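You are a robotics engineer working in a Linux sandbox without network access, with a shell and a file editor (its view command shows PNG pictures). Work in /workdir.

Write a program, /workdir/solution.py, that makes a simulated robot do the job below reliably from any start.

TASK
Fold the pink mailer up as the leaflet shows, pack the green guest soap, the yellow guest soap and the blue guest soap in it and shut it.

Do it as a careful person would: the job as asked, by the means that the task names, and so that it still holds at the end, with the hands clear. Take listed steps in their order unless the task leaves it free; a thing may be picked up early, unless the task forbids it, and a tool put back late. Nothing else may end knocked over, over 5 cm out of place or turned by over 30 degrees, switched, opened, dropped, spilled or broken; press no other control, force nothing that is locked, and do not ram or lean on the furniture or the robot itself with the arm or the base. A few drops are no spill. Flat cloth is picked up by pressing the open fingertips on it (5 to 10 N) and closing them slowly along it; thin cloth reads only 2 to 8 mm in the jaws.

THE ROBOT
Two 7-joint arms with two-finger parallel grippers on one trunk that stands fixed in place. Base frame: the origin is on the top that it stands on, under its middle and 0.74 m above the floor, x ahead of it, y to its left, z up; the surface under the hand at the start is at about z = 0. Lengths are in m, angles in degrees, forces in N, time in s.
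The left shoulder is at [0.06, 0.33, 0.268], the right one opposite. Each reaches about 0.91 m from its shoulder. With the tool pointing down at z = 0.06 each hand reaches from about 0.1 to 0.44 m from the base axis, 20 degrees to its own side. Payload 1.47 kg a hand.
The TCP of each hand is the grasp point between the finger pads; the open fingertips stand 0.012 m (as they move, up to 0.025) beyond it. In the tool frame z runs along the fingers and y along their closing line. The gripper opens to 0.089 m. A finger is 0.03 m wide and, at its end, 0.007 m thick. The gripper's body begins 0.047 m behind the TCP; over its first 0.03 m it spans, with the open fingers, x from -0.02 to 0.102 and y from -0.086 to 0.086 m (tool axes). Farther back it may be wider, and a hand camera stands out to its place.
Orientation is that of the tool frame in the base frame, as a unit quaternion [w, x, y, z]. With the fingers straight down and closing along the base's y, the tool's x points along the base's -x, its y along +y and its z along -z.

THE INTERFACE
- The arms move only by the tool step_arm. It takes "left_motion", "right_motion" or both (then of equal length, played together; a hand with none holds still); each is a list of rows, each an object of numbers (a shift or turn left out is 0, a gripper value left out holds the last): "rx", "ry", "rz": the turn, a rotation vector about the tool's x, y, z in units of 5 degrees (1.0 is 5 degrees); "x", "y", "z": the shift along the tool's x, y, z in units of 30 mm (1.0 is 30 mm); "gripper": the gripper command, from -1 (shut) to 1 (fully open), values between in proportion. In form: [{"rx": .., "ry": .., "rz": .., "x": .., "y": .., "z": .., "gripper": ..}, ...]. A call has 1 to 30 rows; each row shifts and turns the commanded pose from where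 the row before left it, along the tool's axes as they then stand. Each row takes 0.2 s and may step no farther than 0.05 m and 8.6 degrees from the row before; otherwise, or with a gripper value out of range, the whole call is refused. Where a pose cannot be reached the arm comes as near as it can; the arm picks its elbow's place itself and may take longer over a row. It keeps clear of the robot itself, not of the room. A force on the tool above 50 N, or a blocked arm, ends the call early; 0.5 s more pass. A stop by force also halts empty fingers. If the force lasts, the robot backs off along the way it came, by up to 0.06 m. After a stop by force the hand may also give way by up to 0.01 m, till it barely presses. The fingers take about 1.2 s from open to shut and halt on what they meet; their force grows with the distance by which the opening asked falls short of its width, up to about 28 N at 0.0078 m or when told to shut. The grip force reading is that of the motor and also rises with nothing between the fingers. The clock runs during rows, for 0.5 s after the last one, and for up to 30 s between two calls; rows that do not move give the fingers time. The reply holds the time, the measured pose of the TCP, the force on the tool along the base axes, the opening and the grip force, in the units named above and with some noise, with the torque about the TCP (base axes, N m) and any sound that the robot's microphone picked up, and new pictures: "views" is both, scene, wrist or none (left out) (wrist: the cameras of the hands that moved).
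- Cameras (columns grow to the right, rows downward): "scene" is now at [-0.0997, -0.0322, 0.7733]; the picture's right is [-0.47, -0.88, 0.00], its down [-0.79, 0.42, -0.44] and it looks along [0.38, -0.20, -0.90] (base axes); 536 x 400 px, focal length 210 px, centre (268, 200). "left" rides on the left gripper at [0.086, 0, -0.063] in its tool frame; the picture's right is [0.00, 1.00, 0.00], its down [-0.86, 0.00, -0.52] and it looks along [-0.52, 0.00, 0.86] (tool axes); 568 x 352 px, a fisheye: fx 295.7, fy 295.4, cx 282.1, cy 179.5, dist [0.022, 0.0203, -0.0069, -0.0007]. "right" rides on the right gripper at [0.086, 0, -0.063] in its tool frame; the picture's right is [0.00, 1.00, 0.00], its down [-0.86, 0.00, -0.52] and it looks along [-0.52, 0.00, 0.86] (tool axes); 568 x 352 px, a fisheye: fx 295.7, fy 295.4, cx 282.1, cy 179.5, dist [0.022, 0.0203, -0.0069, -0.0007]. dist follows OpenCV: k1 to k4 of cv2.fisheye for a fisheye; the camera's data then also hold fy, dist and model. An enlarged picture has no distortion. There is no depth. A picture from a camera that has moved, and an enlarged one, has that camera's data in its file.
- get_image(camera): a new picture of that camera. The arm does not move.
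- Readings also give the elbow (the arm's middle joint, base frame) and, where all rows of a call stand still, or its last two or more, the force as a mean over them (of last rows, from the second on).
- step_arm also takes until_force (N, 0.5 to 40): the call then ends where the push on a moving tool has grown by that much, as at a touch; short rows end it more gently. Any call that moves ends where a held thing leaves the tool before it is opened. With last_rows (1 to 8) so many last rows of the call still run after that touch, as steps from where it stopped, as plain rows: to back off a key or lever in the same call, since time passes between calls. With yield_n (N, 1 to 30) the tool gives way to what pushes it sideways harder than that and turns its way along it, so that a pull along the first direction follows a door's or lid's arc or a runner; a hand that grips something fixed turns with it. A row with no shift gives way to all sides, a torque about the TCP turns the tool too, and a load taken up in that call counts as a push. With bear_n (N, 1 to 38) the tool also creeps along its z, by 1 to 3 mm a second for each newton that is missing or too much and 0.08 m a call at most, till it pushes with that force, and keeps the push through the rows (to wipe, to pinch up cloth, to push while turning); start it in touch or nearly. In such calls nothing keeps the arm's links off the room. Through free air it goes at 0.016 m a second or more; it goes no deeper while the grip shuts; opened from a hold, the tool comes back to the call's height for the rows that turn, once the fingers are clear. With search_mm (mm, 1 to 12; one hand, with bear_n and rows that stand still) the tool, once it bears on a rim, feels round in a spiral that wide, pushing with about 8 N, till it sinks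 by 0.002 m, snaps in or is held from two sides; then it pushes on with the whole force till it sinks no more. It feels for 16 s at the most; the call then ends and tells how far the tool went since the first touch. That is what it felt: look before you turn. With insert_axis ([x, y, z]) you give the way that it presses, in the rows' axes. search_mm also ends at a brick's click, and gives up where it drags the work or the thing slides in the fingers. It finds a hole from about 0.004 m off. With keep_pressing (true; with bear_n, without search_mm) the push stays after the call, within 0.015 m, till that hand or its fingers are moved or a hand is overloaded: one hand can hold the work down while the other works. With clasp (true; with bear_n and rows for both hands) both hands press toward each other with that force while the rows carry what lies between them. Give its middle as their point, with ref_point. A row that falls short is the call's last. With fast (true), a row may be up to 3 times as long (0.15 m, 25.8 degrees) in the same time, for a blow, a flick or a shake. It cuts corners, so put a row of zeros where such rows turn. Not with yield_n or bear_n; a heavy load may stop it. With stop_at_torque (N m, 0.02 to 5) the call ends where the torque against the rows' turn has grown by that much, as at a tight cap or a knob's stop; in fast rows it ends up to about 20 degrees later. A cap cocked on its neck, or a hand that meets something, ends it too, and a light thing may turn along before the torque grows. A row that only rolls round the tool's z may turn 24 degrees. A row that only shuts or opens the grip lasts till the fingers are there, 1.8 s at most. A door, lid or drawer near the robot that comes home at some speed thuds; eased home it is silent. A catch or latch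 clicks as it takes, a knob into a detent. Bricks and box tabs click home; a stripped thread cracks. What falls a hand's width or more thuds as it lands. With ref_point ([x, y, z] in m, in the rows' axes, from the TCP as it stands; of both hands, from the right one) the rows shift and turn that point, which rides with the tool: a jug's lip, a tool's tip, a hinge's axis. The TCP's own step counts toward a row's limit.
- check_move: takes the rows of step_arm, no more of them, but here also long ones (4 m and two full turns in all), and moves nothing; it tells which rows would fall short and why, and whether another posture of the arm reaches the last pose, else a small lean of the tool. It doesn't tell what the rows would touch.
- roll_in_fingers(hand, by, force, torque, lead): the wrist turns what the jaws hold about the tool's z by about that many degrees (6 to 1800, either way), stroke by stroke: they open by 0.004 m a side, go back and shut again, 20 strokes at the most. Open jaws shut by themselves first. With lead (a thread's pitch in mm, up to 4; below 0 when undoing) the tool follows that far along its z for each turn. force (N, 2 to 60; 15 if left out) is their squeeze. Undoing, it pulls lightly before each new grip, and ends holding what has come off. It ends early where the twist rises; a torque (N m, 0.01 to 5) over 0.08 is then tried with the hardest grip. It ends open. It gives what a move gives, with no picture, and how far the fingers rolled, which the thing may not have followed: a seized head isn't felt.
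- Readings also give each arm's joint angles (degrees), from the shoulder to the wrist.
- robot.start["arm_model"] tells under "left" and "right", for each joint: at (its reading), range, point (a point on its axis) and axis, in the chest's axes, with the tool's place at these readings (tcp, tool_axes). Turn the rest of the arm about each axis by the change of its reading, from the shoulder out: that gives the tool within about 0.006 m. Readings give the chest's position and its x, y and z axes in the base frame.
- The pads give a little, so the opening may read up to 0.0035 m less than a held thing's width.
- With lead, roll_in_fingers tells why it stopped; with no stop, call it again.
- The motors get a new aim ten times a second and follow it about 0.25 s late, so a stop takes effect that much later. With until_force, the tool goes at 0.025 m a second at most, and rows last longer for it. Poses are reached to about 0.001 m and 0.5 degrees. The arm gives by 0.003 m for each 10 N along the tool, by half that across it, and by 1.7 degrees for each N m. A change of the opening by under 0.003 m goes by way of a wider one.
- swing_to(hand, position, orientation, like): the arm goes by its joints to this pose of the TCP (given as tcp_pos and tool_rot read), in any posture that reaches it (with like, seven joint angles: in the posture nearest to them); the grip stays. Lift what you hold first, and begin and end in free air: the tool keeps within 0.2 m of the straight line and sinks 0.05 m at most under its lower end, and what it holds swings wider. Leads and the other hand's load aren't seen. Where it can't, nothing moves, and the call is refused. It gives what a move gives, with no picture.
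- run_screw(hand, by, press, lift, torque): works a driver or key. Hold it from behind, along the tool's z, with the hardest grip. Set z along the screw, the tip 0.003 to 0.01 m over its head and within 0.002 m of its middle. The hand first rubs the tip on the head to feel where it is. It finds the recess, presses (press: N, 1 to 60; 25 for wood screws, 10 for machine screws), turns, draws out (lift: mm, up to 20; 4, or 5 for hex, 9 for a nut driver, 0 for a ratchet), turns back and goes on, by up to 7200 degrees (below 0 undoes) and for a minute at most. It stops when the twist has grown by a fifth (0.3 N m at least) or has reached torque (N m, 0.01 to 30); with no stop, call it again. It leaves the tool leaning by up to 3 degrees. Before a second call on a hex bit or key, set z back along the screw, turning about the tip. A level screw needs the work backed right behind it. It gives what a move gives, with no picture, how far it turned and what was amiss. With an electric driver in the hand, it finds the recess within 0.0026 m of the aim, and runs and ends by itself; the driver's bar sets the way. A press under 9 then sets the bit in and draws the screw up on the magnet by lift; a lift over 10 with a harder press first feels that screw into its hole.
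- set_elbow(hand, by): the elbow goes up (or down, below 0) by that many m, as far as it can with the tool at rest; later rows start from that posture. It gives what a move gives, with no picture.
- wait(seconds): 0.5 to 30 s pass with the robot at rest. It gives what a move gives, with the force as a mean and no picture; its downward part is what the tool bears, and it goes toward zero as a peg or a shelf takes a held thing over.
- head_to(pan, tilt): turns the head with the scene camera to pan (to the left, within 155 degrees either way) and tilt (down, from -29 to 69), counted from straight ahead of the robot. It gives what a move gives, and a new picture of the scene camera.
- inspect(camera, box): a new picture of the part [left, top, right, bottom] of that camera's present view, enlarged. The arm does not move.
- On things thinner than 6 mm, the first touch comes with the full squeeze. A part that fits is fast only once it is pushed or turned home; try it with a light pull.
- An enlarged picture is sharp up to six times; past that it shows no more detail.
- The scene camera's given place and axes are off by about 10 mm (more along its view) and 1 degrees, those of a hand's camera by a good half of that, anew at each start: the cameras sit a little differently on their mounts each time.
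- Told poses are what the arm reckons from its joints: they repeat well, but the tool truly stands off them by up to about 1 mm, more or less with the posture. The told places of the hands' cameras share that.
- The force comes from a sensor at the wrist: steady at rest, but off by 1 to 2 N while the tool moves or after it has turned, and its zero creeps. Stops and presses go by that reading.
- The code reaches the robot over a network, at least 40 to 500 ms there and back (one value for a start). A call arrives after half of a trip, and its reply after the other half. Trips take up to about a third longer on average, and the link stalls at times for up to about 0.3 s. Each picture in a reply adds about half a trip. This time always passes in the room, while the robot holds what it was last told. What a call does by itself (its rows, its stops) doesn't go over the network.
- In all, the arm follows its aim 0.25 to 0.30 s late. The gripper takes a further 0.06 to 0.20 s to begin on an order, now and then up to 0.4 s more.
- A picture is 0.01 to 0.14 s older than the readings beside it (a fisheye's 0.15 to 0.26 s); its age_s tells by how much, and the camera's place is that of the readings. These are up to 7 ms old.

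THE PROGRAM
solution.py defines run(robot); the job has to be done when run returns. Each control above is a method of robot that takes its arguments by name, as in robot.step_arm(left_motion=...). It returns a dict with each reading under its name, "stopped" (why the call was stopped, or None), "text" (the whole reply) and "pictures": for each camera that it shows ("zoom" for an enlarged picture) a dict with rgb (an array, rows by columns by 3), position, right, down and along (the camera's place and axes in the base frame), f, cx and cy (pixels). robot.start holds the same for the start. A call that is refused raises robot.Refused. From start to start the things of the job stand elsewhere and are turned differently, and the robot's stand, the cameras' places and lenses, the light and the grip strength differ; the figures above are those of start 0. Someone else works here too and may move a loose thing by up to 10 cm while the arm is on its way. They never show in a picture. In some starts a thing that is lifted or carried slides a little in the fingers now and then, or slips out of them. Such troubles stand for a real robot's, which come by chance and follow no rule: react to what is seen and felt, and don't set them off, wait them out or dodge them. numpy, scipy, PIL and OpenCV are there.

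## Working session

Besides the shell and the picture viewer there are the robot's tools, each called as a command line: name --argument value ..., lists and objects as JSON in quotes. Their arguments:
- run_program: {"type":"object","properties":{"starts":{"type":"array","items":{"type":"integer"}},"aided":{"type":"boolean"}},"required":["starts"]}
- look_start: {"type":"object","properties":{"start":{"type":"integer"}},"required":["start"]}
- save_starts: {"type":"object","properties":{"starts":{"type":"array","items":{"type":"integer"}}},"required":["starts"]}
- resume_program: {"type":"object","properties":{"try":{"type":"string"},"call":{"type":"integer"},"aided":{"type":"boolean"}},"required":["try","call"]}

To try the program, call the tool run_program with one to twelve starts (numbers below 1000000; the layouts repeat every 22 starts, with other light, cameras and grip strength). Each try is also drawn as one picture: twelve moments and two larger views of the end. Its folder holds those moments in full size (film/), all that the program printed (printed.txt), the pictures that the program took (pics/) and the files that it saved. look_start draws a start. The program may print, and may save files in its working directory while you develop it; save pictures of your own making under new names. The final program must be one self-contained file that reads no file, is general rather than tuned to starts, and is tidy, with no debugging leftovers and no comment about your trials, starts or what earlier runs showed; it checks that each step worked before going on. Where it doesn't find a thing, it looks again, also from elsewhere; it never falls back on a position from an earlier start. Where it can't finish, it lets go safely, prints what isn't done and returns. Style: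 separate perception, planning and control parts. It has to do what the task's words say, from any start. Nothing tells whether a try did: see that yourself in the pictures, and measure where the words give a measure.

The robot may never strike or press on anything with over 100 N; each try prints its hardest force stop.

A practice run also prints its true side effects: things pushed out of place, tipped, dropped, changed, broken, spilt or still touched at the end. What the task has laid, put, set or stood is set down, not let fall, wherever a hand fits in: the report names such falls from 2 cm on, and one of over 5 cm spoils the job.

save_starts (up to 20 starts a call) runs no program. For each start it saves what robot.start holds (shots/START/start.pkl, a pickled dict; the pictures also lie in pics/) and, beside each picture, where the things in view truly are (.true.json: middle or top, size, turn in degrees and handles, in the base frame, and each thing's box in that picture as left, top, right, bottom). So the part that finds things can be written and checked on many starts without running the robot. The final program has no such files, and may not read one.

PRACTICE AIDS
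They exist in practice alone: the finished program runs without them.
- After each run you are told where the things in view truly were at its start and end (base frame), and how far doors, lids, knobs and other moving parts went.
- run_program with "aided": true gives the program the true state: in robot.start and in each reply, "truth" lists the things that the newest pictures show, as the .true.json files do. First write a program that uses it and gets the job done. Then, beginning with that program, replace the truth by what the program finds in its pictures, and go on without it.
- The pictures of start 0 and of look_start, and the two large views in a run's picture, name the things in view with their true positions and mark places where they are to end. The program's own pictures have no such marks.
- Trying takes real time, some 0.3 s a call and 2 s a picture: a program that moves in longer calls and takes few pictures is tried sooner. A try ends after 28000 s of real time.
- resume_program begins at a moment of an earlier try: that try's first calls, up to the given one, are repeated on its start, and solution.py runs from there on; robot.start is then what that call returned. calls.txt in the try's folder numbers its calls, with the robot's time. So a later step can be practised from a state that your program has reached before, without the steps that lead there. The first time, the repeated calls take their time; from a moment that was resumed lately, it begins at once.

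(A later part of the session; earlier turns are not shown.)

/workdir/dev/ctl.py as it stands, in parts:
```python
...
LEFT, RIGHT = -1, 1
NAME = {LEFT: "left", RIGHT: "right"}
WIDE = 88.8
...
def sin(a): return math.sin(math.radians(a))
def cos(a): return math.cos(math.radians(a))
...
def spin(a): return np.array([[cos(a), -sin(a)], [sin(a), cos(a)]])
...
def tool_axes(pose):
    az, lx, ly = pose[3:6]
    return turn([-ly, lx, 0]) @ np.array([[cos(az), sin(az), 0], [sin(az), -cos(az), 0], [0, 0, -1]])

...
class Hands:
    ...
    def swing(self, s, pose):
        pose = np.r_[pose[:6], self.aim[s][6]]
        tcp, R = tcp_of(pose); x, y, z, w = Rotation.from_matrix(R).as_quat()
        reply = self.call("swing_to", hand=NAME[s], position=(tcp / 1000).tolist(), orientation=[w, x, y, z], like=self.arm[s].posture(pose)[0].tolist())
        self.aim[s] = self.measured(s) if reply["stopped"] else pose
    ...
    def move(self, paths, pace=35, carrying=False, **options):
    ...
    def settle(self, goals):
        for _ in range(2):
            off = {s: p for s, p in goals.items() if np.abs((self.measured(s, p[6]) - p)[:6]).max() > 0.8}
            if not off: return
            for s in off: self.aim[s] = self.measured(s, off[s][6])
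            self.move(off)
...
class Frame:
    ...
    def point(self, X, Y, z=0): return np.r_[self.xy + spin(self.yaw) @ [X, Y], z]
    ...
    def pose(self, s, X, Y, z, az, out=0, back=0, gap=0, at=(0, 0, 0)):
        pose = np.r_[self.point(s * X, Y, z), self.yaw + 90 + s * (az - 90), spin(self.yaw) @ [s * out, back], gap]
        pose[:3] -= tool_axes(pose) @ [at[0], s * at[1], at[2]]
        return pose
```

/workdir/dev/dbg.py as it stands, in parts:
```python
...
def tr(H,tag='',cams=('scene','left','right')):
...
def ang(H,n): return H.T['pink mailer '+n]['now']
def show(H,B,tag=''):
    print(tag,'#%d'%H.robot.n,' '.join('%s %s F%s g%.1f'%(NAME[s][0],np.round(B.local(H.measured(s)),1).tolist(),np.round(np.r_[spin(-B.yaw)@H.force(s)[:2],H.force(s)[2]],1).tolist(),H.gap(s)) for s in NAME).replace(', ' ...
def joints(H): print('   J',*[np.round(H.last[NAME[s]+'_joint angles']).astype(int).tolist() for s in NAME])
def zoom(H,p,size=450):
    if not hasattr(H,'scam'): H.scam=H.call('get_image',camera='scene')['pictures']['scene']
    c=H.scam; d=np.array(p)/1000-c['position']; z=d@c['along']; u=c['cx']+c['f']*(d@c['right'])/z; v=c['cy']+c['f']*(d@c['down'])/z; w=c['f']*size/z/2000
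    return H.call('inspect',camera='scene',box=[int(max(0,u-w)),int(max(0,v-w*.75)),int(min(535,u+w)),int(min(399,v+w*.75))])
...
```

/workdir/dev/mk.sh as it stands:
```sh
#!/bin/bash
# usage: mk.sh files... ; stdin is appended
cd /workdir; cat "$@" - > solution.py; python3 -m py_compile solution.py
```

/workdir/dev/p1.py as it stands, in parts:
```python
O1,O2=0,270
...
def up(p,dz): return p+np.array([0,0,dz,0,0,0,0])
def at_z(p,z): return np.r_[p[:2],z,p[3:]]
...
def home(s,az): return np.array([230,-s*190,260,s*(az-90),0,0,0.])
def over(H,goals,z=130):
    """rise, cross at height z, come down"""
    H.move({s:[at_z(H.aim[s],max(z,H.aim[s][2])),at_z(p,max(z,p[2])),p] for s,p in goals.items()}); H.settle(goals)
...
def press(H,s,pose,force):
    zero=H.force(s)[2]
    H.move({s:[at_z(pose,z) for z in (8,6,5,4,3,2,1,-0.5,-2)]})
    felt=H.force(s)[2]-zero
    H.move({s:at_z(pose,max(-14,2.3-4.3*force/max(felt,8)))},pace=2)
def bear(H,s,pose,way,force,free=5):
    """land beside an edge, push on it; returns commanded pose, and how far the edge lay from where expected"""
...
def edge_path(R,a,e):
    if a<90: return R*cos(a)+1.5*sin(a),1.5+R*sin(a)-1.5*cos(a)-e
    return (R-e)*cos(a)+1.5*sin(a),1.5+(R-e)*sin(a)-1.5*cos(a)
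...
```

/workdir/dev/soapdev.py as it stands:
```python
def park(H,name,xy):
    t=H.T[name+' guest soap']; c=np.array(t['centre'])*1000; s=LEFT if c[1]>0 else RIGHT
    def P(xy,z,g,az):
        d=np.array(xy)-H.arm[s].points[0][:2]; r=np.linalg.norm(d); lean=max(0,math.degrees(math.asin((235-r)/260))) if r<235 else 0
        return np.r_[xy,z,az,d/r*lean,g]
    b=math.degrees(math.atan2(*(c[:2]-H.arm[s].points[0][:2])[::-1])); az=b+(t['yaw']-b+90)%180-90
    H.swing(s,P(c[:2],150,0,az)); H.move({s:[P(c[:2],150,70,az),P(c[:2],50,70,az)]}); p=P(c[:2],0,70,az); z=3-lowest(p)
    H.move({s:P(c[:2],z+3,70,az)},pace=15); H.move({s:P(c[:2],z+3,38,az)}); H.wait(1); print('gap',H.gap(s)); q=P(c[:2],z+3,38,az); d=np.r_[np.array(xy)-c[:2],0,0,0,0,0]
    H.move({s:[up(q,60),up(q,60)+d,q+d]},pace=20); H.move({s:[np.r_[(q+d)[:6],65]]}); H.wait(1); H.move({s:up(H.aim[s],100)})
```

```bash
cd /workdir && ls runs/034_start16 runs/034_start16/film runs/034_start16/pics | head -80; cat runs/034_start16/printed.txt | head -40; ls start0 start0/pics shots/16 shots/16/pics pics | head -80
```

```text
runs/034_start16:
calls.txt
film
film.png
pics
printed.txt
solution.py

runs/034_start16/film:
00_94s.png
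01_107s.png
02_125s.png
03_144s.png
04_159s.png
05_179s.png
06_187s.png
07_196s.png
08_219s.png
09_223s.png
10_233s.png
11_238s.png

runs/034_start16/pics:
113_scene.json
113_scene.png
114_left.json
114_left.png
115_right.json
115_right.png
128_scene.json
128_scene.png
129_left.json
129_left.png
131_scene.json
131_scene.png
132_left.json
132_left.png
134_scene.json
134_scene.png
135_left.json
135_left.png
138_scene.json
138_scene.png
139_left.json
139_left.png
140_right.json
140_right.png
150_scene.json
150_scene.png
151_right.json
151_right.png
153_scene.json
153_scene.png
154_right.json
154_right.png
156_scene.json
156_scene.png
157_right.json
157_right.png
158_zoom.json
158_zoom.png
161_scene.json
161_scene.png
162_left.json
162_left.png
163_right.json
163_right.png
164_scene.json
164_scene.png
   T  #3 ([0.228, 0.026, 0.002], -90.0, 0) BW=35 L=7
hold #9 l [-72.1,-124.1,9.9] F[-2.7,-0.3,1.9] g0.0 r [43.4,26.0,1.5] F[6.1,-5.6,25.3] g89.7
   bear 8.9 6.4
   bear 10.3 7.8
pre #12 l [-72.0,-115.7,0.0] F[-3.8,-8.1,6.9] g0.0 r [42.8,27.9,1.6] F[4.1,-2.6,23.3] g89.7
5.260657619624926 3.8421093583590498 -0.6999020001960033
55 #13 l [-71.7,-95.7,42.1] F[-2.7,-0.1,1.7] g0.0 r [42.7,28.5,1.3] F[4.0,-2.1,22.9] g89.7
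   T  #15 ([0.231, 0.028, 0.002], -91.0, 0) BW=35 L=7
   T  #18 ([0.231, 0.028, 0.002], -91.0, 0) BW=35 L=7
142 #19 l [-71.8,-29.8,29.7] F[-2.5,-0.6,1.4] g0.0 r [42.6,28.6,1.3] F[3.6,-1.7,22.0] g89.7
   T  #21 ([0.231, 0.028, 0.002], -91.0, 0) BW=35 L=7
   T  #26 ([0.231, 0.028, 0.002], -91.0, 0) BW=35 L=7
   J [34, 22, 1, 103, 8, 68, 119] [36, -19, 11, 177, 9, 22, 119]
hold #32 l [0.1,223.6,112.5] F[-1.6,-0.8,1.1] g0.0 r [199.4,0.6,2.2] F[6.3,-1.1,17.2] g89.1
140 #33 l [0.1,-66.3,102.7] F[-2.3,-0.2,1.7] g0.0 r [198.9,1.1,2.1] F[3.8,-1.2,16.1] g89.1
   T  #35 ([0.23, 0.028, 0.002], -91.0, 0) BW=130 L=14 TF=2
   J [49, -15, 13, 149, 20, 55, 137] [36, -14, 11, 177, 9, 18, 118]
low #36 l [0.4,14.7,45.7] F[-1.9,0.1,3.2] g0.0 r [198.9,1.1,2.0] F[3.4,-1.3,16.1] g89.1
   T  #38 ([0.23, 0.028, 0.002], -91.0, 0) BW=132 L=10
149 #39 l [0.5,8.5,39.6] F[-3.0,3.3,8.3] g0.0 r [198.9,1.1,2.0] F[3.6,-1.2,16.0] g89.1
   T  #41 ([0.23, 0.028, 0.002], -91.0, 0) BW=140 L=10 RBE=-7
   T  #47 ([0.23, 0.028, 0.002], -91.0, 0) BW=79 L=8
pics:
a.png
leaf.png
m1.png
m2.png
m3.png

shots/16:
pics
start.pkl

shots/16/pics:
000_left.json
000_left.png
000_left.true.json
000_right.json
000_right.png
000_right.true.json
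000_scene.json
000_scene.png
000_scene.true.json

start0:
pics

start0/pics:
000_left.json
000_left.png
000_right.json
000_right.png
000_scene.json
000_scene.png
```

View /workdir/start0/pics/000_scene.png

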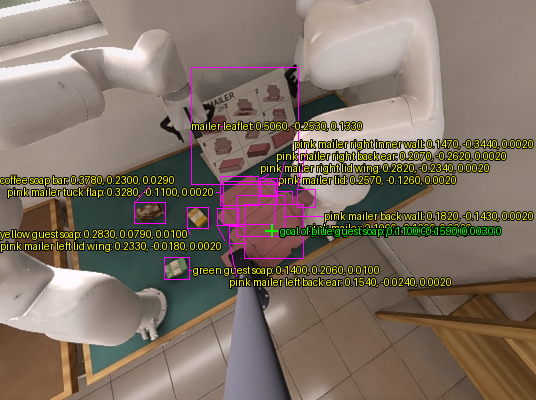

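View /workdir/pics/leaf.png

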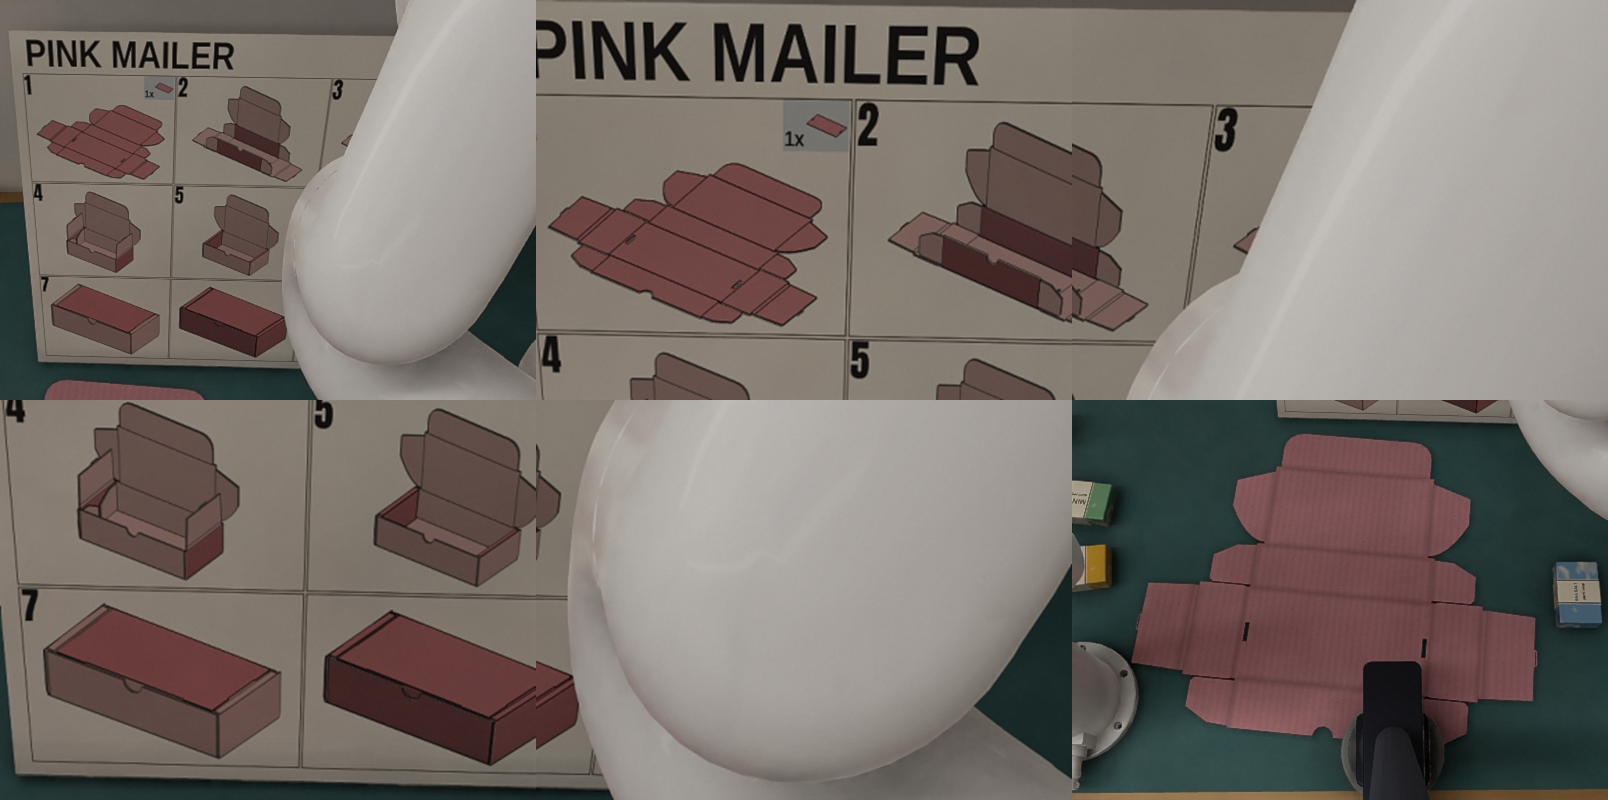

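View /workdir/runs/034_start16/film.png

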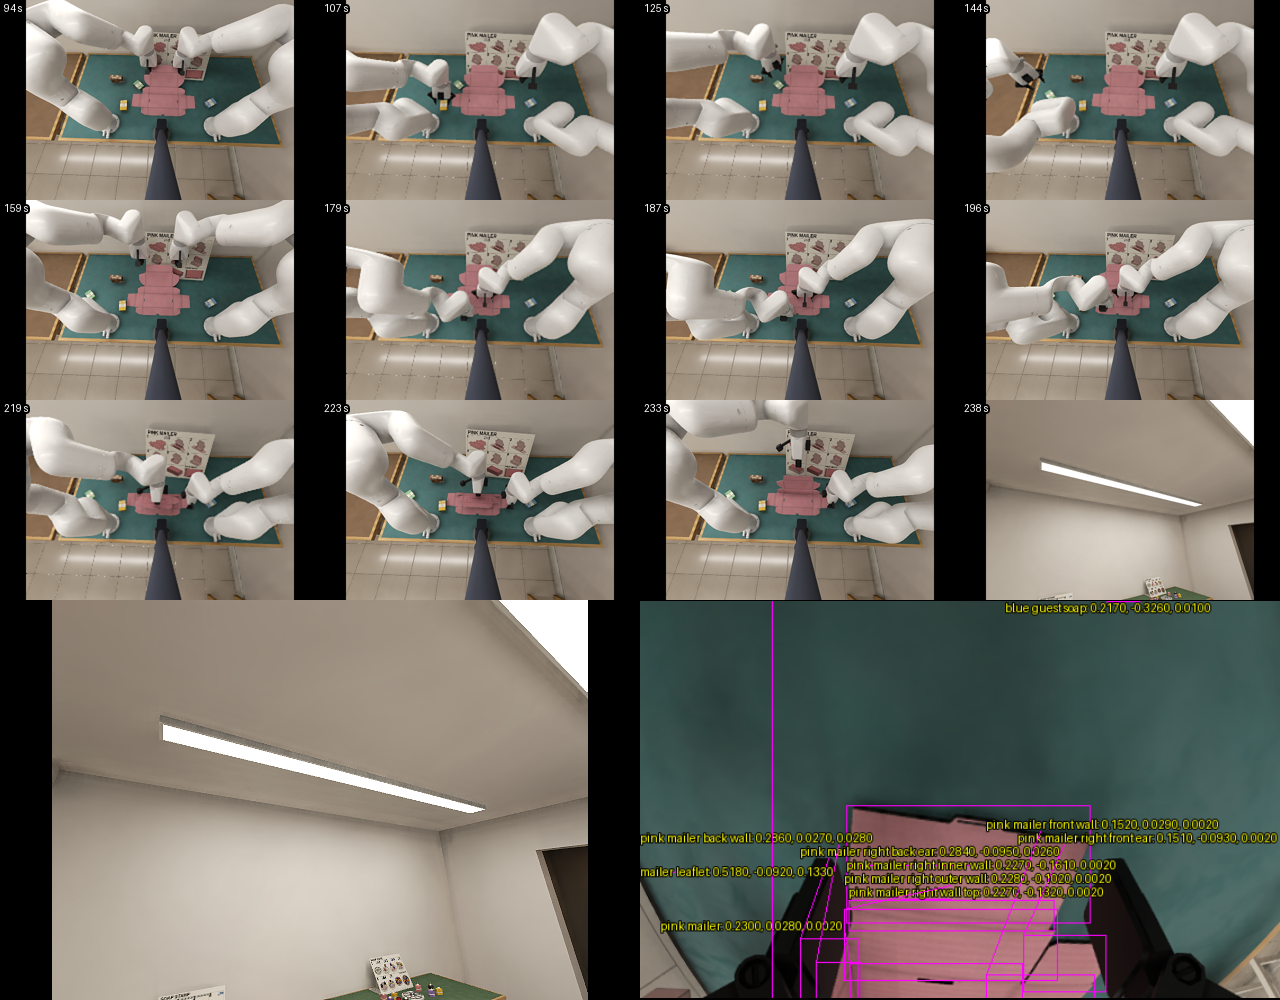

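```bash
cd /workdir && dev/mk.sh dev/ctl.py dev/dbg.py dev/p1.py dev/soapdev.py <<'EOF'
def main(H):
    B=tr(H); print([t['centre'] for n,t in H.T.items() if 'leaflet' in n])
    h,l=RIGHT,LEFT
    hold=B.pose(h,-30,30,12,90,gap=WIDE)
    def tip(R,a,e,dY=0):
        d,z=edge_path(R,a,e); return B.pose(l,45,-51.5-d-15+dY,z,O2)
    H.move({s:at_z(H.aim[s],220) for s in NAME})
    H.swing(h,home(h,90))
    over(H,{h:hold,l:tip(53,0,-10,-5)},z=200)
    press(H,h,hold,30); show(H,B,'hold')
    way=spin(B.yaw)@[0,1]
    shift,off=bear(H,l,tip(53,0,0,-5),way,12); show(H,B,'pre'); dY=shift[:2]@way-5; z=shift[2]; print(dY,off,z)
    for aa in ([1,2,4,6],[8,10,12],[14,16,18],[20,22,24,26],[28,30,32,34,36]):
        H.move({l:[tip(53,a,-z,dY) for a in aa]}); show(H,B,str(aa[-1])); tr(H,cams=(NAME[l],))
EOF
```

```text
(no output)
```

resume_program --try "033_start16" --call 87 --aided true

```text
start 16: the program ran to its end; ended at 169 s after 6 calls; force stops 0; side effects: none; picture: runs/035_start16/film.png
truly, at the start (base frame, m): pink mailer middle [0.143, -0.045, 0.002], turned -88.0 degrees; green guest soap middle [0.342, 0.171, 0.01], turned -135.0 degrees; pink mailer inside top [0.147, -0.045, 0.003], turned -88.0 degrees; yellow guest soap middle [0.182, 0.256, 0.01], turned 6.0 degrees; blue guest soap middle [0.217, -0.326, 0.01], turned 120.0 degrees; mailer leaflet middle [0.503, -0.093, 0.133], turned -92.0 degrees; coffee soap bar middle [0.378, 0.33, 0.029], turned -92.0 degrees; pink mailer right lid wing middle [0.303, -0.15, 0.002], turned to 0.0 degrees (shut 90.0, open 0.0); pink mailer left lid wing middle [0.294, 0.072, 0.002], turned to 0.0 degrees (shut 90.0, open 0.0); pink mailer right back ear middle [0.225, -0.164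, 0.002], turned to 0.0 degrees (shut 90.0, open 0.0); pink mailer tuck flap middle [0.371, -0.036, 0.002], turned to -0.0 degrees (shut 90.0, open 0.0); pink mailer lid middle [0.298, -0.039, 0.002], turned to -0.0 degrees (shut 90.0, open 0.0); pink mailer back wall middle [0.222, -0.042, 0.002], turned to -0.0 degrees (shut 90.0, open 0.0); pink mailer left back ear middle [0.215, 0.08, 0.002], turned to 0.0 degrees (shut 90.0, open 0.0); pink mailer right outer wall middle [0.149, -0.175, 0.002], turned to -0.0 degrees (shut 90.0, open 0.0); pink mailer right wall top middle [0.15, -0.205, 0.002], turned to 0.0 degrees (shut 90.0, open 0.0)
truly, at the end (base frame, m): pink mailer middle [0.228, 0.026, 0.002], turned -90.0 degrees; green guest soap middle [0.251, 0.5, 0.01], turned -135.0 degrees; pink mailer inside top [0.232, 0.026, 0.003], turned -90.0 degrees; yellow guest soap middle [0.18, 0.263, 0.01], turned 8.0 degrees; blue guest soap middle [0.217, -0.326, 0.01], turned 120.0 degrees; pink mailer tuck flap middle [0.414, 0.025, 0.115], turned to 0.1 degrees (shut 90.0, open 0.0); pink mailer left lid wing middle [0.361, 0.137, 0.066], turned to -0.5 degrees (shut 90.0, open 0.0); pink mailer lid middle [0.36, 0.026, 0.066], turned to 7.0 degrees (shut 90.0, open 0.0); pink mailer left back ear middle [0.301, 0.148, 0.016], turned to 0.0 degrees (shut 90.0, open 0.0); pink mailer right lid wing middle [0.36, -0.086, 0.066], turned to 0.0 degrees (shut 90.0, open 0.0); pink mailer back wall middle [0.301, 0.026, 0.017], turned to 35.2 degrees (shut 90.0, open 0.0); pink mailer right inner wall middle [0.227, -0.163, 0.002], turned to -0.0 degrees (shut 90.0, open 0.0); pink mailer right wall top middle [0.227, -0.134, 0.002], turned to -0.0 degrees (shut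 90.0, open 0.0); mailer leaflet middle [0.503, -0.093, 0.133], turned -92.0 degrees; pink mailer right back ear middle [0.3, -0.096, 0.016], turned to 0.0 degrees (shut 90.0, open 0.0); coffee soap bar middle [0.378, 0.33, 0.029], turned -92.0 degrees
truly, parts that move: pink mailer right lid wing turns from 90 (shut) to 0 (open) degrees: 0 at the start, 0 to 0 on the way, 0 at the end; pink mailer left lid wing turns from 90 (shut) to 0 (open) degrees: 0 at the start, -0.5 to 0 on the way, -0.5 at the end; pink mailer right back ear turns from 90 (shut) to 0 (open) degrees: 0 at the start, 0 to 0 on the way, 0 at the end; pink mailer tuck flap turns from 90 (shut) to 0 (open) degrees: -0 at the start, -0 to 0.1 on the way, 0.1 at the end; pink mailer lid turns from 90 (shut) to 0 (open) degrees: -0 at the start, -0 to 7 on the way, 7 at the end; pink mailer back wall turns from 90 (shut) to 0 (open) degrees: -0 at the start, -0 to 35.2 on the way, 35.2 at the end; pink mailer left back ear turns from 90 (shut) to 0 (open) degrees: 0 at the start, 0 to 0 on the way, 0 at the end; pink mailer right outer wall turns from 90 (shut) to 0 (open) degrees: -0 at the start, -0 to 0.2 on the way, 0.2 at the end
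   T  #3 ([0.228, 0.026, 0.002], -90.0, 0) BW=35 L=7
[[0.503, -0.093, 0.133]]
TROUBLE a path would run into the mast [196, 300, 208, 122]
   J [36, -13, -7, 128, -2, 65, -150] [38, -53, 1, 148, 1, 85, 39]
```

```bash
cd /workdir && sed -i 's/B.pose(l,45,-51.5-d-15+dY,z,O2)/B.pose(l,58,-51.5-d-15+dY,z,O2)/; s/hold=B.pose(h,-30,30,12,90/hold=B.pose(h,-40,30,12,90/' solution.py
```

```text
(no output)
```

resume_program --try "033_start16" --call 87 --aided true

```text
start 16: the program ran to its end; ended at 195 s after 23 calls; force stops 0; side effects: mailer is still touched; picture: runs/036_start16/film.png
truly, at the start (base frame, m): pink mailer middle [0.143, -0.045, 0.002], turned -88.0 degrees; green guest soap middle [0.342, 0.171, 0.01], turned -135.0 degrees; pink mailer inside top [0.147, -0.045, 0.003], turned -88.0 degrees; yellow guest soap middle [0.182, 0.256, 0.01], turned 6.0 degrees; blue guest soap middle [0.217, -0.326, 0.01], turned 120.0 degrees; mailer leaflet middle [0.503, -0.093, 0.133], turned -92.0 degrees; coffee soap bar middle [0.378, 0.33, 0.029], turned -92.0 degrees; pink mailer right lid wing middle [0.303, -0.15, 0.002], turned to 0.0 degrees (shut 90.0, open 0.0); pink mailer left lid wing middle [0.294, 0.072, 0.002], turned to 0.0 degrees (shut 90.0, open 0.0); pink mailer right back ear middle [0.225, -0.164, 0.002], turned to 0.0 degrees (shut 90.0, open 0.0); pink mailer tuck flap middle [0.371, -0.036, 0.002], turned to -0.0 degrees (shut 90.0, open 0.0); pink mailer lid middle [0.298, -0.039, 0.002], turned to -0.0 degrees (shut 90.0, open 0.0); pink mailer back wall middle [0.222, -0.042, 0.002], turned to -0.0 degrees (shut 90.0, open 0.0); pink mailer left back ear middle [0.215, 0.08, 0.002], turned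 to 0.0 degrees (shut 90.0, open 0.0); pink mailer right outer wall middle [0.149, -0.175, 0.002], turned to -0.0 degrees (shut 90.0, open 0.0); pink mailer right wall top middle [0.15, -0.205, 0.002], turned to 0.0 degrees (shut 90.0, open 0.0)
truly, at the end (base frame, m): pink mailer middle [0.232, 0.028, 0.002], turned -91.0 degrees; green guest soap middle [0.251, 0.5, 0.01], turned -135.0 degrees; pink mailer inside top [0.236, 0.028, 0.003], turned -91.0 degrees; yellow guest soap middle [0.18, 0.264, 0.01], turned 9.0 degrees; blue guest soap middle [0.217, -0.326, 0.01], turned 120.0 degrees; pink mailer back wall middle [0.306, 0.027, 0.017], turned to 35.1 degrees (shut 90.0, open 0.0); pink mailer front wall middle [0.155, 0.029, 0.002], turned to -0.0 degrees (shut 90.0, open 0.0); pink mailer left back ear middle [0.306, 0.15, 0.016], turned to 0.0 degrees (shut 90.0, open 0.0); pink mailer left front ear middle [0.157, 0.152, 0.002], turned to 0.1 degrees (shut 90.0, open 0.0); pink mailer left outer wall middle [0.234, 0.158, 0.002], turned to 0.3 degrees (shut 90.0, open 0.0); pink mailer lid middle [0.364, 0.027, 0.065], turned to 7.0 degrees (shut 90.0, open 0.0); pink mailer left wall top middle [0.234, 0.188, 0.002], turned to -0.0 degrees (shut 90.0, open 0.0); pink mailer left lid wing middle [0.366, 0.138, 0.066], turned to -0.5 degrees (shut 90.0, open 0.0); pink mailer left inner wall middle [0.235, 0.217, 0.002], turned to -0.0 degrees (shut 90.0, open 0.0); pink mailer right back ear middle [0.303, -0.095, 0.016], turned to 0.0 degrees (shut 90.0, open 0.0); pink mailer right outer wall middle [0.231, -0.102, 0.002], turned to 0.2 degrees (shut 90.0, open 0.0)
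truly, parts that move: pink mailer right lid wing turns from 90 (shut) to 0 (open) degrees: 0 at the start, 0 to 0 on the way, 0 at the end; pink mailer left lid wing turns from 90 (shut) to 0 (open) degrees: 0 at the start, -0.5 to 0 on the way, -0.5 at the end; pink mailer right back ear turns from 90 (shut) to 0 (open) degrees: 0 at the start, 0 to 0 on the way, 0 at the end; pink mailer tuck flap turns from 90 (shut) to 0 (open) degrees: -0 at the start, -0 to 0.1 on the way, 0.1 at the end; pink mailer lid turns from 90 (shut) to 0 (open) degrees: -0 at the start, -0 to 7 on the way, 7 at the end; pink mailer back wall turns from 90 (shut) to 0 (open) degrees: -0 at the start, -0 to 35.2 on the way, 35.1 at the end; pink mailer left back ear turns from 90 (shut) to 0 (open) degrees: 0 at the start, 0 to 0 on the way, 0 at the end; pink mailer right outer wall turns from 90 (shut) to 0 (open) degrees: -0 at the start, -0 to 0.2 on the way, 0.2 at the end
   T  #3 ([0.228, 0.026, 0.002], -90.0, 0) BW=35 L=7
[[0.503, -0.093, 0.133]]
hold #9 l [-57.9,-124.2,9.5] F[0.4,-0.3,-0.1] g0.0 r [-42.0,30.2,1.4] F[7.4,-5.4,27.4] g89.7
   bear 10.5 10.7
   bear 11.3 12.7
pre #12 l [-58.3,-115.9,-0.1] F[-2.3,-13.0,6.6] g0.0 r [-43.2,33.6,1.3] F[4.1,-0.3,24.6] g89.7
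6.31765832176133 3.6043252492767976 -0.7999510002450115
6 #13 l [-59.2,-114.6,3.7] F[0.8,-6.9,-1.9] g0.0 r [-43.5,34.6,1.3] F[3.9,0.9,24.1] g89.7
   T  #14 ([0.232, 0.028, 0.002], -91.0, 0) BW=35 FW=4 L=7
12 #15 l [-59.1,-114.0,8.0] F[-0.4,-7.2,-2.9] g0.0 r [-43.5,34.9,1.3] F[3.9,1.2,24.0] g89.7
   T  #16 ([0.232, 0.028, 0.002], -91.0, 0) BW=35 FW=8 L=7
18 #17 l [-58.1,-110.7,16.0] F[0.0,-0.2,-0.4] g0.0 r [-43.5,35.0,1.3] F[4.0,1.3,24.0] g89.7
   T  #18 ([0.232, 0.028, 0.002], -91.0, 0) BW=35 L=7
26 #19 l [-58.3,-107.9,22.7] F[0.1,0.1,-0.6] g0.0 r [-43.6,35.0,1.3] F[4.0,1.3,23.9] g89.7
   T  #20 ([0.232, 0.028, 0.002], -91.0, 0) BW=35 L=7
36 #21 l [-57.9,-103.1,30.4] F[0.3,-0.4,-0.1] g0.0 r [-43.6,35.0,1.3] F[3.8,1.4,23.7] g89.7
   T  #22 ([0.232, 0.028, 0.002], -91.0, 0) BW=35 L=7
```

```bash
cd /workdir && dev/mk.sh dev/ctl.py dev/dbg.py dev/p1.py dev/soapdev.py <<'EOF'
def main(H):
    B=tr(H)
    h,l=RIGHT,LEFT
    hold=B.pose(h,-40,30,12,90,gap=WIDE)
    def tip(R,a,e,dY=0):
        d,z=edge_path(R,a,e); return B.pose(l,58,-51.5-d-15+dY,z,O2)
    H.move({s:at_z(H.aim[s],220) for s in NAME})
    H.swing(h,home(h,90))
    over(H,{h:hold,l:tip(53,0,-10,-5)},z=200)
    press(H,h,hold,35); show(H,B,'hold')
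    way=spin(B.yaw)@[0,1]
    shift,off=bear(H,l,tip(53,0,0,-5),way,10); show(H,B,'pre'); dY=shift[:2]@way-5; z=shift[2]; print(dY,off,z)
    for aa in ([1,2,4,6],[8,10,12],[14,16,18],[20,22,24,26],[28,30,32,34,36],[40,44,48]):
        H.move({l:[tip(53,a,-z,dY+np.interp(a,[0,4,16,26,48],[0,2.5,5.5,5.5,2])) for a in aa]}); show(H,B,str(aa[-1])); tr(H,cams=(NAME[l],))
    H.move({l:[tip(53,44,0,dY),tip(53,36,0,0),tip(53,25,0,-5),tip(53,22,-150,-25)]}); H.move({h:at_z(hold,200)})
    tr(H)
EOF
```

```text
(no output)
```

resume_program --try "033_start16" --call 87 --aided true

```text
start 16: the program ran to its end; ended at 202 s after 29 calls; force stops 0; side effects: none; picture: runs/037_start16/film.png
truly, at the start (base frame, m): pink mailer middle [0.143, -0.045, 0.002], turned -88.0 degrees; green guest soap middle [0.342, 0.171, 0.01], turned -135.0 degrees; pink mailer inside top [0.147, -0.045, 0.003], turned -88.0 degrees; yellow guest soap middle [0.182, 0.256, 0.01], turned 6.0 degrees; blue guest soap middle [0.217, -0.326, 0.01], turned 120.0 degrees; mailer leaflet middle [0.503, -0.093, 0.133], turned -92.0 degrees; coffee soap bar middle [0.378, 0.33, 0.029], turned -92.0 degrees; pink mailer right lid wing middle [0.303, -0.15, 0.002], turned to 0.0 degrees (shut 90.0, open 0.0); pink mailer left lid wing middle [0.294, 0.072, 0.002], turned to 0.0 degrees (shut 90.0, open 0.0); pink mailer right back ear middle [0.225, -0.164, 0.002], turned to 0.0 degrees (shut 90.0, open 0.0); pink mailer tuck flap middle [0.371, -0.036, 0.002], turned to -0.0 degrees (shut 90.0, open 0.0); pink mailer lid middle [0.298, -0.039, 0.002], turned to -0.0 degrees (shut 90.0, open 0.0); pink mailer back wall middle [0.222, -0.042, 0.002], turned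 to -0.0 degrees (shut 90.0, open 0.0); pink mailer left back ear middle [0.215, 0.08, 0.002], turned to 0.0 degrees (shut 90.0, open 0.0); pink mailer right outer wall middle [0.149, -0.175, 0.002], turned to -0.0 degrees (shut 90.0, open 0.0); pink mailer right wall top middle [0.15, -0.205, 0.002], turned to 0.0 degrees (shut 90.0, open 0.0)
truly, at the end (base frame, m): pink mailer middle [0.232, 0.028, 0.002], turned -91.0 degrees; green guest soap middle [0.251, 0.5, 0.01], turned -135.0 degrees; pink mailer inside top [0.236, 0.028, 0.003], turned -91.0 degrees; yellow guest soap middle [0.18, 0.265, 0.01], turned 9.0 degrees; blue guest soap middle [0.217, -0.326, 0.01], turned 120.0 degrees; pink mailer lid middle [0.364, 0.026, 0.065], turned to 7.0 degrees (shut 90.0, open 0.0); pink mailer tuck flap middle [0.418, 0.026, 0.114], turned to 0.1 degrees (shut 90.0, open 0.0); pink mailer left lid wing middle [0.366, 0.137, 0.066], turned to -0.5 degrees (shut 90.0, open 0.0); pink mailer back wall middle [0.305, 0.027, 0.017], turned to 35.0 degrees (shut 90.0, open 0.0); pink mailer front wall middle [0.154, 0.029, 0.004], turned to 4.8 degrees (shut 90.0, open 0.0); pink mailer left front ear middle [0.157, 0.151, 0.004], turned to 0.1 degrees (shut 90.0, open 0.0); pink mailer left back ear middle [0.306, 0.149, 0.016], turned to 0.0 degrees (shut 90.0, open 0.0); pink mailer left outer wall middle [0.234, 0.158, 0.002], turned to 0.2 degrees (shut 90.0, open 0.0); pink mailer right lid wing middle [0.363, -0.085, 0.066], turned to 0.0 degrees (shut 90.0, open 0.0); pink mailer left wall top middle [0.234, 0.188, 0.002], turned to 0.0 degrees (shut 90.0, open 0.0); pink mailer right back ear middle [0.302, -0.095, 0.016], turned to 0.0 degrees (shut 90.0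, open 0.0)
truly, parts that move: pink mailer right lid wing turns from 90 (shut) to 0 (open) degrees: 0 at the start, 0 to 0 on the way, 0 at the end; pink mailer left lid wing turns from 90 (shut) to 0 (open) degrees: 0 at the start, -0.5 to 0 on the way, -0.5 at the end; pink mailer right back ear turns from 90 (shut) to 0 (open) degrees: 0 at the start, 0 to 0 on the way, 0 at the end; pink mailer tuck flap turns from 90 (shut) to 0 (open) degrees: -0 at the start, -0 to 0.1 on the way, 0.1 at the end; pink mailer lid turns from 90 (shut) to 0 (open) degrees: -0 at the start, -0 to 7 on the way, 7 at the end; pink mailer back wall turns from 90 (shut) to 0 (open) degrees: -0 at the start, -0 to 35.2 on the way, 35 at the end; pink mailer left back ear turns from 90 (shut) to 0 (open) degrees: 0 at the start, 0 to 0 on the way, 0 at the end; pink mailer right outer wall turns from 90 (shut) to 0 (open) degrees: -0 at the start, -0 to 0.3 on the way, 0.3 at the end
   T  #3 ([0.228, 0.026, 0.002], -90.0, 0) BW=35 L=7
hold #9 l [-57.4,-125.1,9.4] F[0.3,-0.1,-0.2] g0.0 r [-43.1,30.4,1.0] F[7.7,-6.3,33.6] g90.0
   bear 9.5 12.0
pre #11 l [-58.4,-117.9,0.0] F[-1.1,-12.1,5.2] g0.0 r [-43.6,31.8,1.2] F[6.6,-2.7,32.7] g90.0
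4.54545454545455 1.6018912736679596 -0.6997550012250023
6 #12 l [-60.0,-115.3,2.3] F[-1.0,-10.7,-1.8] g0.0 r [-44.4,34.1,1.1] F[4.7,-0.5,30.7] g90.0
   T  #13 ([0.231, 0.028, 0.002], -91.0, 0) BW=35 FW=3 L=7
12 #14 l [-60.8,-113.4,7.5] F[-1.4,-12.2,-2.0] g0.0 r [-44.3,35.5,1.0] F[4.5,1.3,30.2] g90.0
   T  #15 ([0.233, 0.028, 0.002], -91.0, 0) BW=35 FW=8 L=7
18 #16 l [-61.7,-111.1,12.5] F[-2.0,-13.0,-2.4] g0.0 r [-44.7,36.4,1.2] F[4.4,3.3,28.7] g90.0
   T  #17 ([0.234, 0.029, 0.002], -91.0, 0) BW=35 FW=14 L=7
26 #18 l [-61.3,-108.8,20.2] F[-1.8,-13.1,-1.0] g0.0 r [-44.7,36.7,1.2] F[4.4,3.7,29.2] g90.0
   T  #19 ([0.234, 0.029, 0.002], -91.0, 0) BW=35 FW=21 L=7
36 #20 l [-58.0,-101.5,29.7] F[0.1,-0.7,-0.4] g0.0 r [-44.7,36.8,1.2] F[4.2,3.5,29.0] g90.0
   T  #21 ([0.234, 0.029, 0.002], -91.0, 0) BW=35 FW=5 L=7
48 #22 l [-57.8,-96.4,38.7] F[-0.1,-0.1,-0.8] g0.0 r [-44.7,36.8,1.2] F[4.2,3.7,28.6] g90.0
   T  #23 ([0.234, 0.029, 0.002], -91.0, 0) BW=35 FW=5 L=7
   T  #28 ([0.232, 0.028, 0.002], -91.0, 0) BW=35 FW=5 L=7
```

```bash
cd /workdir
cat > dev/p2.py <<'EOF'
class Edge:
    """free edge of a flat flap, as one hand meets it"""
    def __init__(self,B,s,hinge,out,along,R,az,gap,depth,span):
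        self.base=B.pose(s,*hinge,0,az,gap=gap); self.R,self.depth,self.span=R,depth,span
        self.u,self.t=[np.r_[spin(B.yaw)@[s*v[0],v[1]],0] for v in (out,along)]
    def pose(self,a,push,corner=1,below=0,twist=5,roll=0,lean=0):
        side=self.t*corner*self.span/2
        p=self.base+np.r_[0,0,0,twist*np.cross(self.u,self.t)[2],(self.u*lean-self.t*roll)[:2],0]
        d=self.R*cos(a)+1.5*sin(a)-push-below*sin(lean); z=1.5+self.R*sin(a)-1.5*cos(a)-below*cos(lean)
        p[:3]+=self.u*d+side+[0,0,z]-tool_axes(p)@tool_axes(self.base).T@(side-self.u*self.depth)
        return p
def pry(H,B,s,E,force,extra,top,lean,rise=7,dbg=False):
    shift,off=bear(H,s,E.pose(0,-5),-E.u[:2],force); push=-shift[:3]@E.u-5; print('   edge off',round(off,1),'push',round(push,1))
    a1=math.degrees(math.asin(rise/E.R)); roll=math.degrees(math.asin((rise-0.5)/E.span))
    P=[[E.pose(a1*k,push+extra*min(1,2*k),roll=roll*k) for k in np.linspace(0.1,1,7)]]
    push+=extra
    P.append([E.pose(a1,push,1,0,2,roll),E.pose(a1,push,1,0,0,roll),E.pose(a1,push,-1,rise-0.5,-3,roll)])
    for ks in (np.linspace(0.05,0.3,6),np.linspace(0.35,0.6,4),np.linspace(0.7,1,4)):
        P.append([E.pose(a1+(top-a1)*k,push*np.interp(k,[0.4,1],[1,0.6]),-1,rise-0.5,-3,roll*max(0,1-2*k),lean*min(1,2.5*k)) for k in ks])
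    if not dbg: return H.move({s:sum(P,[])})
    for p in P: H.move({s:p}); show(H,B,'pry'); tr(H,cams=(NAME[s],))
EOF
dev/mk.sh dev/ctl.py dev/dbg.py dev/p1.py dev/p2.py <<'EOF'
def main(H):
    B=tr(H)
    h,l=RIGHT,LEFT
    hold=B.pose(h,-48,30,12,90,gap=WIDE)
    E=Edge(B,l,(74,-51.5),(0,-1),(1,0),53,O2,28,15,40.8)
    H.move({s:at_z(H.aim[s],220) for s in NAME})
    H.swing(h,home(h,90))
    over(H,{h:hold,l:up(E.pose(0,-5),10)},z=200)
    press(H,h,hold,32); show(H,B,'hold')
    pry(H,B,l,E,9,3.5,55,8,dbg=True)
    H.move({l:[E.pose(45,0,-1,6,0),E.pose(35,-3,-1,6,0),E.pose(25,-8,-1,6,0)]})
    hold2=B.pose(h,48,30,12,90,gap=WIDE)
    H.move({h:[hold,hold2]}); H.settle({h:hold2}); B=tr(H); press(H,h,hold2,28)
    def tip(R,a,e,dY=0):
        d,z=edge_path(R,a,e); return B.pose(l,72,-51.5-d-15+dY,z,O2)
    H.move({l:[tip(53,22,8,-5)]+[tip(53,a,8,1) for a in np.r_[22:143:8]]}); show(H,B,'142'); tr(H,cams=('scene',NAME[l]))
    H.move({l:[tip(53,a,7) for a in np.r_[135:70:-12]]+[tip(53,70,-20)]}); H.move({h:at_z(hold2,20)})
    H.move({s:at_z(H.aim[s],150) for s in NAME}); tr(H)
EOF
```

```text
(no output)
```

resume_program --try "033_start16" --call 87 --aided true

```text
start 16: the program ran to its end; ended at 216 s after 39 calls; force stops 0; side effects: none; picture: runs/038_start16/film.png
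truly, at the start (base frame, m): pink mailer middle [0.143, -0.045, 0.002], turned -88.0 degrees; green guest soap middle [0.342, 0.171, 0.01], turned -135.0 degrees; pink mailer inside top [0.147, -0.045, 0.003], turned -88.0 degrees; yellow guest soap middle [0.182, 0.256, 0.01], turned 6.0 degrees; blue guest soap middle [0.217, -0.326, 0.01], turned 120.0 degrees; mailer leaflet middle [0.503, -0.093, 0.133], turned -92.0 degrees; coffee soap bar middle [0.378, 0.33, 0.029], turned -92.0 degrees; pink mailer right lid wing middle [0.303, -0.15, 0.002], turned to 0.0 degrees (shut 90.0, open 0.0); pink mailer left lid wing middle [0.294, 0.072, 0.002], turned to 0.0 degrees (shut 90.0, open 0.0); pink mailer right back ear middle [0.225, -0.164, 0.002], turned to 0.0 degrees (shut 90.0, open 0.0); pink mailer tuck flap middle [0.371, -0.036, 0.002], turned to -0.0 degrees (shut 90.0, open 0.0); pink mailer lid middle [0.298, -0.039, 0.002], turned to -0.0 degrees (shut 90.0, open 0.0); pink mailer back wall middle [0.222, -0.042, 0.002], turned to -0.0 degrees (shut 90.0, open 0.0); pink mailer left back ear middle [0.215, 0.08, 0.002], turned to 0.0 degrees (shut 90.0, open 0.0); pink mailer right outer wall middle [0.149, -0.175, 0.002], turned to -0.0 degrees (shut 90.0, open 0.0); pink mailer right wall top middle [0.15, -0.205, 0.002], turned to 0.0 degrees (shut 90.0, open 0.0)
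truly, at the end (base frame, m): pink mailer middle [0.242, 0.031, 0.002], turned -95.0 degrees; green guest soap middle [0.251, 0.5, 0.01], turned -135.0 degrees; pink mailer inside top [0.246, 0.031, 0.003], turned -95.0 degrees; yellow guest soap middle [0.18, 0.266, 0.01], turned 10.0 degrees; blue guest soap middle [0.217, -0.326, 0.01], turned 120.0 degrees; pink mailer lid middle [0.375, 0.019, 0.065], turned to 6.9 degrees (shut 90.0, open 0.0); pink mailer right lid wing middle [0.365, -0.092, 0.065], turned to 0.0 degrees (shut 90.0, open 0.0); pink mailer back wall middle [0.316, 0.024, 0.017], turned to 34.5 degrees (shut 90.0, open 0.0); pink mailer front wall middle [0.168, 0.038, 0.014], turned to 27.4 degrees (shut 90.0, open 0.0); pink mailer left front ear middle [0.18, 0.16, 0.013], turned to 0.1 degrees (shut 90.0, open 0.0); pink mailer right back ear middle [0.303, -0.097, 0.016], turned to 0.0 degrees (shut 90.0, open 0.0); pink mailer tuck flap middle [0.429, 0.014, 0.113], turned to 0.1 degrees (shut 90.0, open 0.0); pink mailer right outer wall middle [0.23, -0.098, 0.002], turned to 0.2 degrees (shut 90.0, open 0.0); pink mailer right front ear middle [0.158, -0.084, 0.013], turned to 0.3 degrees (shut 90.0, open 0.0); pink mailer right wall top middle [0.228, -0.128, 0.002], turned to -0.0 degrees (shut 90.0, open 0.0); pink mailer left outer wall middle [0.254, 0.16, 0.002], turned to 0.2 degrees (shut 90.0, open 0.0)
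truly, parts that move: pink mailer right lid wing turns from 90 (shut) to 0 (open) degrees: 0 at the start, 0 to 0 on the way, 0 at the end; pink mailer left lid wing turns from 90 (shut) to 0 (open) degrees: 0 at the start, -0.5 to 0 on the way, -0.5 at the end; pink mailer right back ear turns from 90 (shut) to 0 (open) degrees: 0 at the start, 0 to 0 on the way, 0 at the end; pink mailer tuck flap turns from 90 (shut) to 0 (open) degrees: -0 at the start, -0 to 0.1 on the way, 0.1 at the end; pink mailer lid turns from 90 (shut) to 0 (open) degrees: -0 at the start, -0 to 7 on the way, 6.9 at the end; pink mailer back wall turns from 90 (shut) to 0 (open) degrees: -0 at the start, -0 to 35.2 on the way, 34.5 at the end; pink mailer left back ear turns from 90 (shut) to 0 (open) degrees: 0 at the start, 0 to 0 on the way, 0 at the end; pink mailer right outer wall turns from 90 (shut) to 0 (open) degrees: -0 at the start, -0 to 0.3 on the way, 0.2 at the end
   T  #3 ([0.228, 0.026, 0.002], -90.0, 0) BW=35 L=7
hold #9 l [-74.6,-125.6,9.8] F[0.6,-0.1,-0.1] g27.9 r [-50.0,29.7,1.3] F[7.9,-5.9,29.9] g89.7
   bear 9.1 8.6
   edge off 3.0 push 4.1
pry #12 l [-76.4,-115.3,3.1] F[-2.3,-7.6,1.5] g28.5 r [-51.5,34.2,1.1] F[4.5,0.1,26.2] g89.7
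   T  #13 ([0.232, 0.028, 0.002], -91.0, 0) BW=35 FW=6 L=7
pry #14 l [-73.3,-114.6,2.6] F[-1.2,-8.4,2.4] g27.6 r [-51.6,34.5,1.1] F[4.4,0.9,25.8] g89.7
   T  #15 ([0.232, 0.028, 0.002], -91.0, 0) BW=35 FW=6 L=7
pry #16 l [-74.0,-111.0,10.9] F[-1.4,-11.8,-1.9] g27.6 r [-51.6,35.2,1.3] F[4.5,2.0,25.4] g89.7
   T  #17 ([0.233, 0.029, 0.002], -91.0, 0) BW=35 FW=18 L=7
pry #18 l [-73.6,-105.3,21.5] F[-0.9,-9.6,-0.7] g27.6 r [-51.8,35.6,1.3] F[4.4,2.7,25.0] g90.0
   T  #19 ([0.234, 0.029, 0.002], -91.0, 0) BW=35 FW=32 L=7
pry #20 l [-73.5,-94.4,34.1] F[-0.4,-6.4,-0.4] g27.6 r [-51.8,35.6,1.3] F[4.2,2.7,24.9] g90.0
   T  #21 ([0.234, 0.029, 0.002], -91.0, 0) BW=35 FW=51 L=7
   T  #26 ([0.232, 0.028, 0.002], -91.0, 0) BW=35 FW=23 L=7
  #29 stopped in row 9 (left hand): the held thing left the tool; the commanded pose is now the measured one
142 #30 l [-73.1,-30.6,29.8] F[0.3,-0.2,-0.4] g0.0 r [47.4,30.4,2.2] F[-0.2,-0.2,3.8] g89.1
   T  #32 ([0.242, 0.031, 0.002], -95.0, 0) BW=34 FW=27 L=7
   T  #38 ([0.242, 0.031, 0.002], -95.0, 0) BW=34 FW=27 L=7
```

```bash
cd /workdir && cat >> dev/p2.py <<'EOF'
def grip(H,gaps):
    H.move({s:np.r_[H.aim[s][:6],g] for s,g in gaps.items()})
def front_over(H,B,h,rest):
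    l=-h
    hold=B.pose(h,60,10,12,O2,gap=18)
    def tip(R,a,e,dY=0):
        d,z=edge_path(R,a,e); return B.pose(l,66,-51.5-d-15+dY,z,O2)
    over(H,{h:hold,l:tip(53,rest,8,-6)},z=70)
    press(H,h,hold,30); show(H,B,'hold')
    H.move({l:[tip(53,a,8,1) for a in np.r_[rest:142:8,143]]}); show(H,B,'142'); tr(H,cams=('scene',NAME[l]))
    H.move({l:[tip(53,a,7) for a in np.r_[135:70:-12]]+[tip(53,70,-20)]}); H.move({h:at_z(hold,70)})
def back_over(H,B,h,rest):
    l=-h
    hold=B.pose(h,200,0,12,O2,gap=18)
    tip=lambda r,a,dz=0,lean=0:B.pose(l,-20,51.5+r*cos(a),r*sin(a)+dz,O2,back=lean,at=(15,0,0))
    over(H,{h:hold,l:tip(203,rest-2,-7,0)},z=200); joints(H)
    press(H,h,hold,22); show(H,B,'hold')
    H.move({l:[tip(195,a,-7) for a in np.r_[rest:90:6]]+[tip(188-(a-90)*.5,a) for a in np.r_[90:141:5]]}); show(H,B,'140'); tr(H,cams=('scene',NAME[h]))
    H.move({l:[tip(100,137),tip(65,133)]},pace=15)
    H.move({l:[tip(65,a) for a in (137,141,144)]}); show(H,B,'149'); tr(H,cams=('scene',NAME[h]))
    H.move({l:[tip(65,135),tip(100,132),tip(170,125),tip(182,105),tip(187,90),tip(195,80),tip(240,80)]},pace=15); H.move({h:at_z(hold,70)})
EOF
dev/mk.sh dev/ctl.py dev/dbg.py dev/p1.py dev/p2.py <<'EOF'
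def main(H):
    B=tr(H); fw=ang(H,'front wall'); rest=ang(H,'back wall')+.73*ang(H,'lid')
    H.move({s:at_z(H.aim[s],200) for s in NAME}); H.move({RIGHT:home(RIGHT,90)}); H.move({RIGHT:home(RIGHT,O2)})
    back_over(H,B,RIGHT,rest); B=tr(H)
    H.move({s:at_z(H.aim[s],230) for s in NAME})
    front_over(H,B,RIGHT,fw); B=tr(H)
    H.move({s:[at_z(H.aim[s],230),home(s,O2)] for s in NAME}); tr(H); zoom(H,B.point(0,0,50))
EOF
```

```text
(no output)
```

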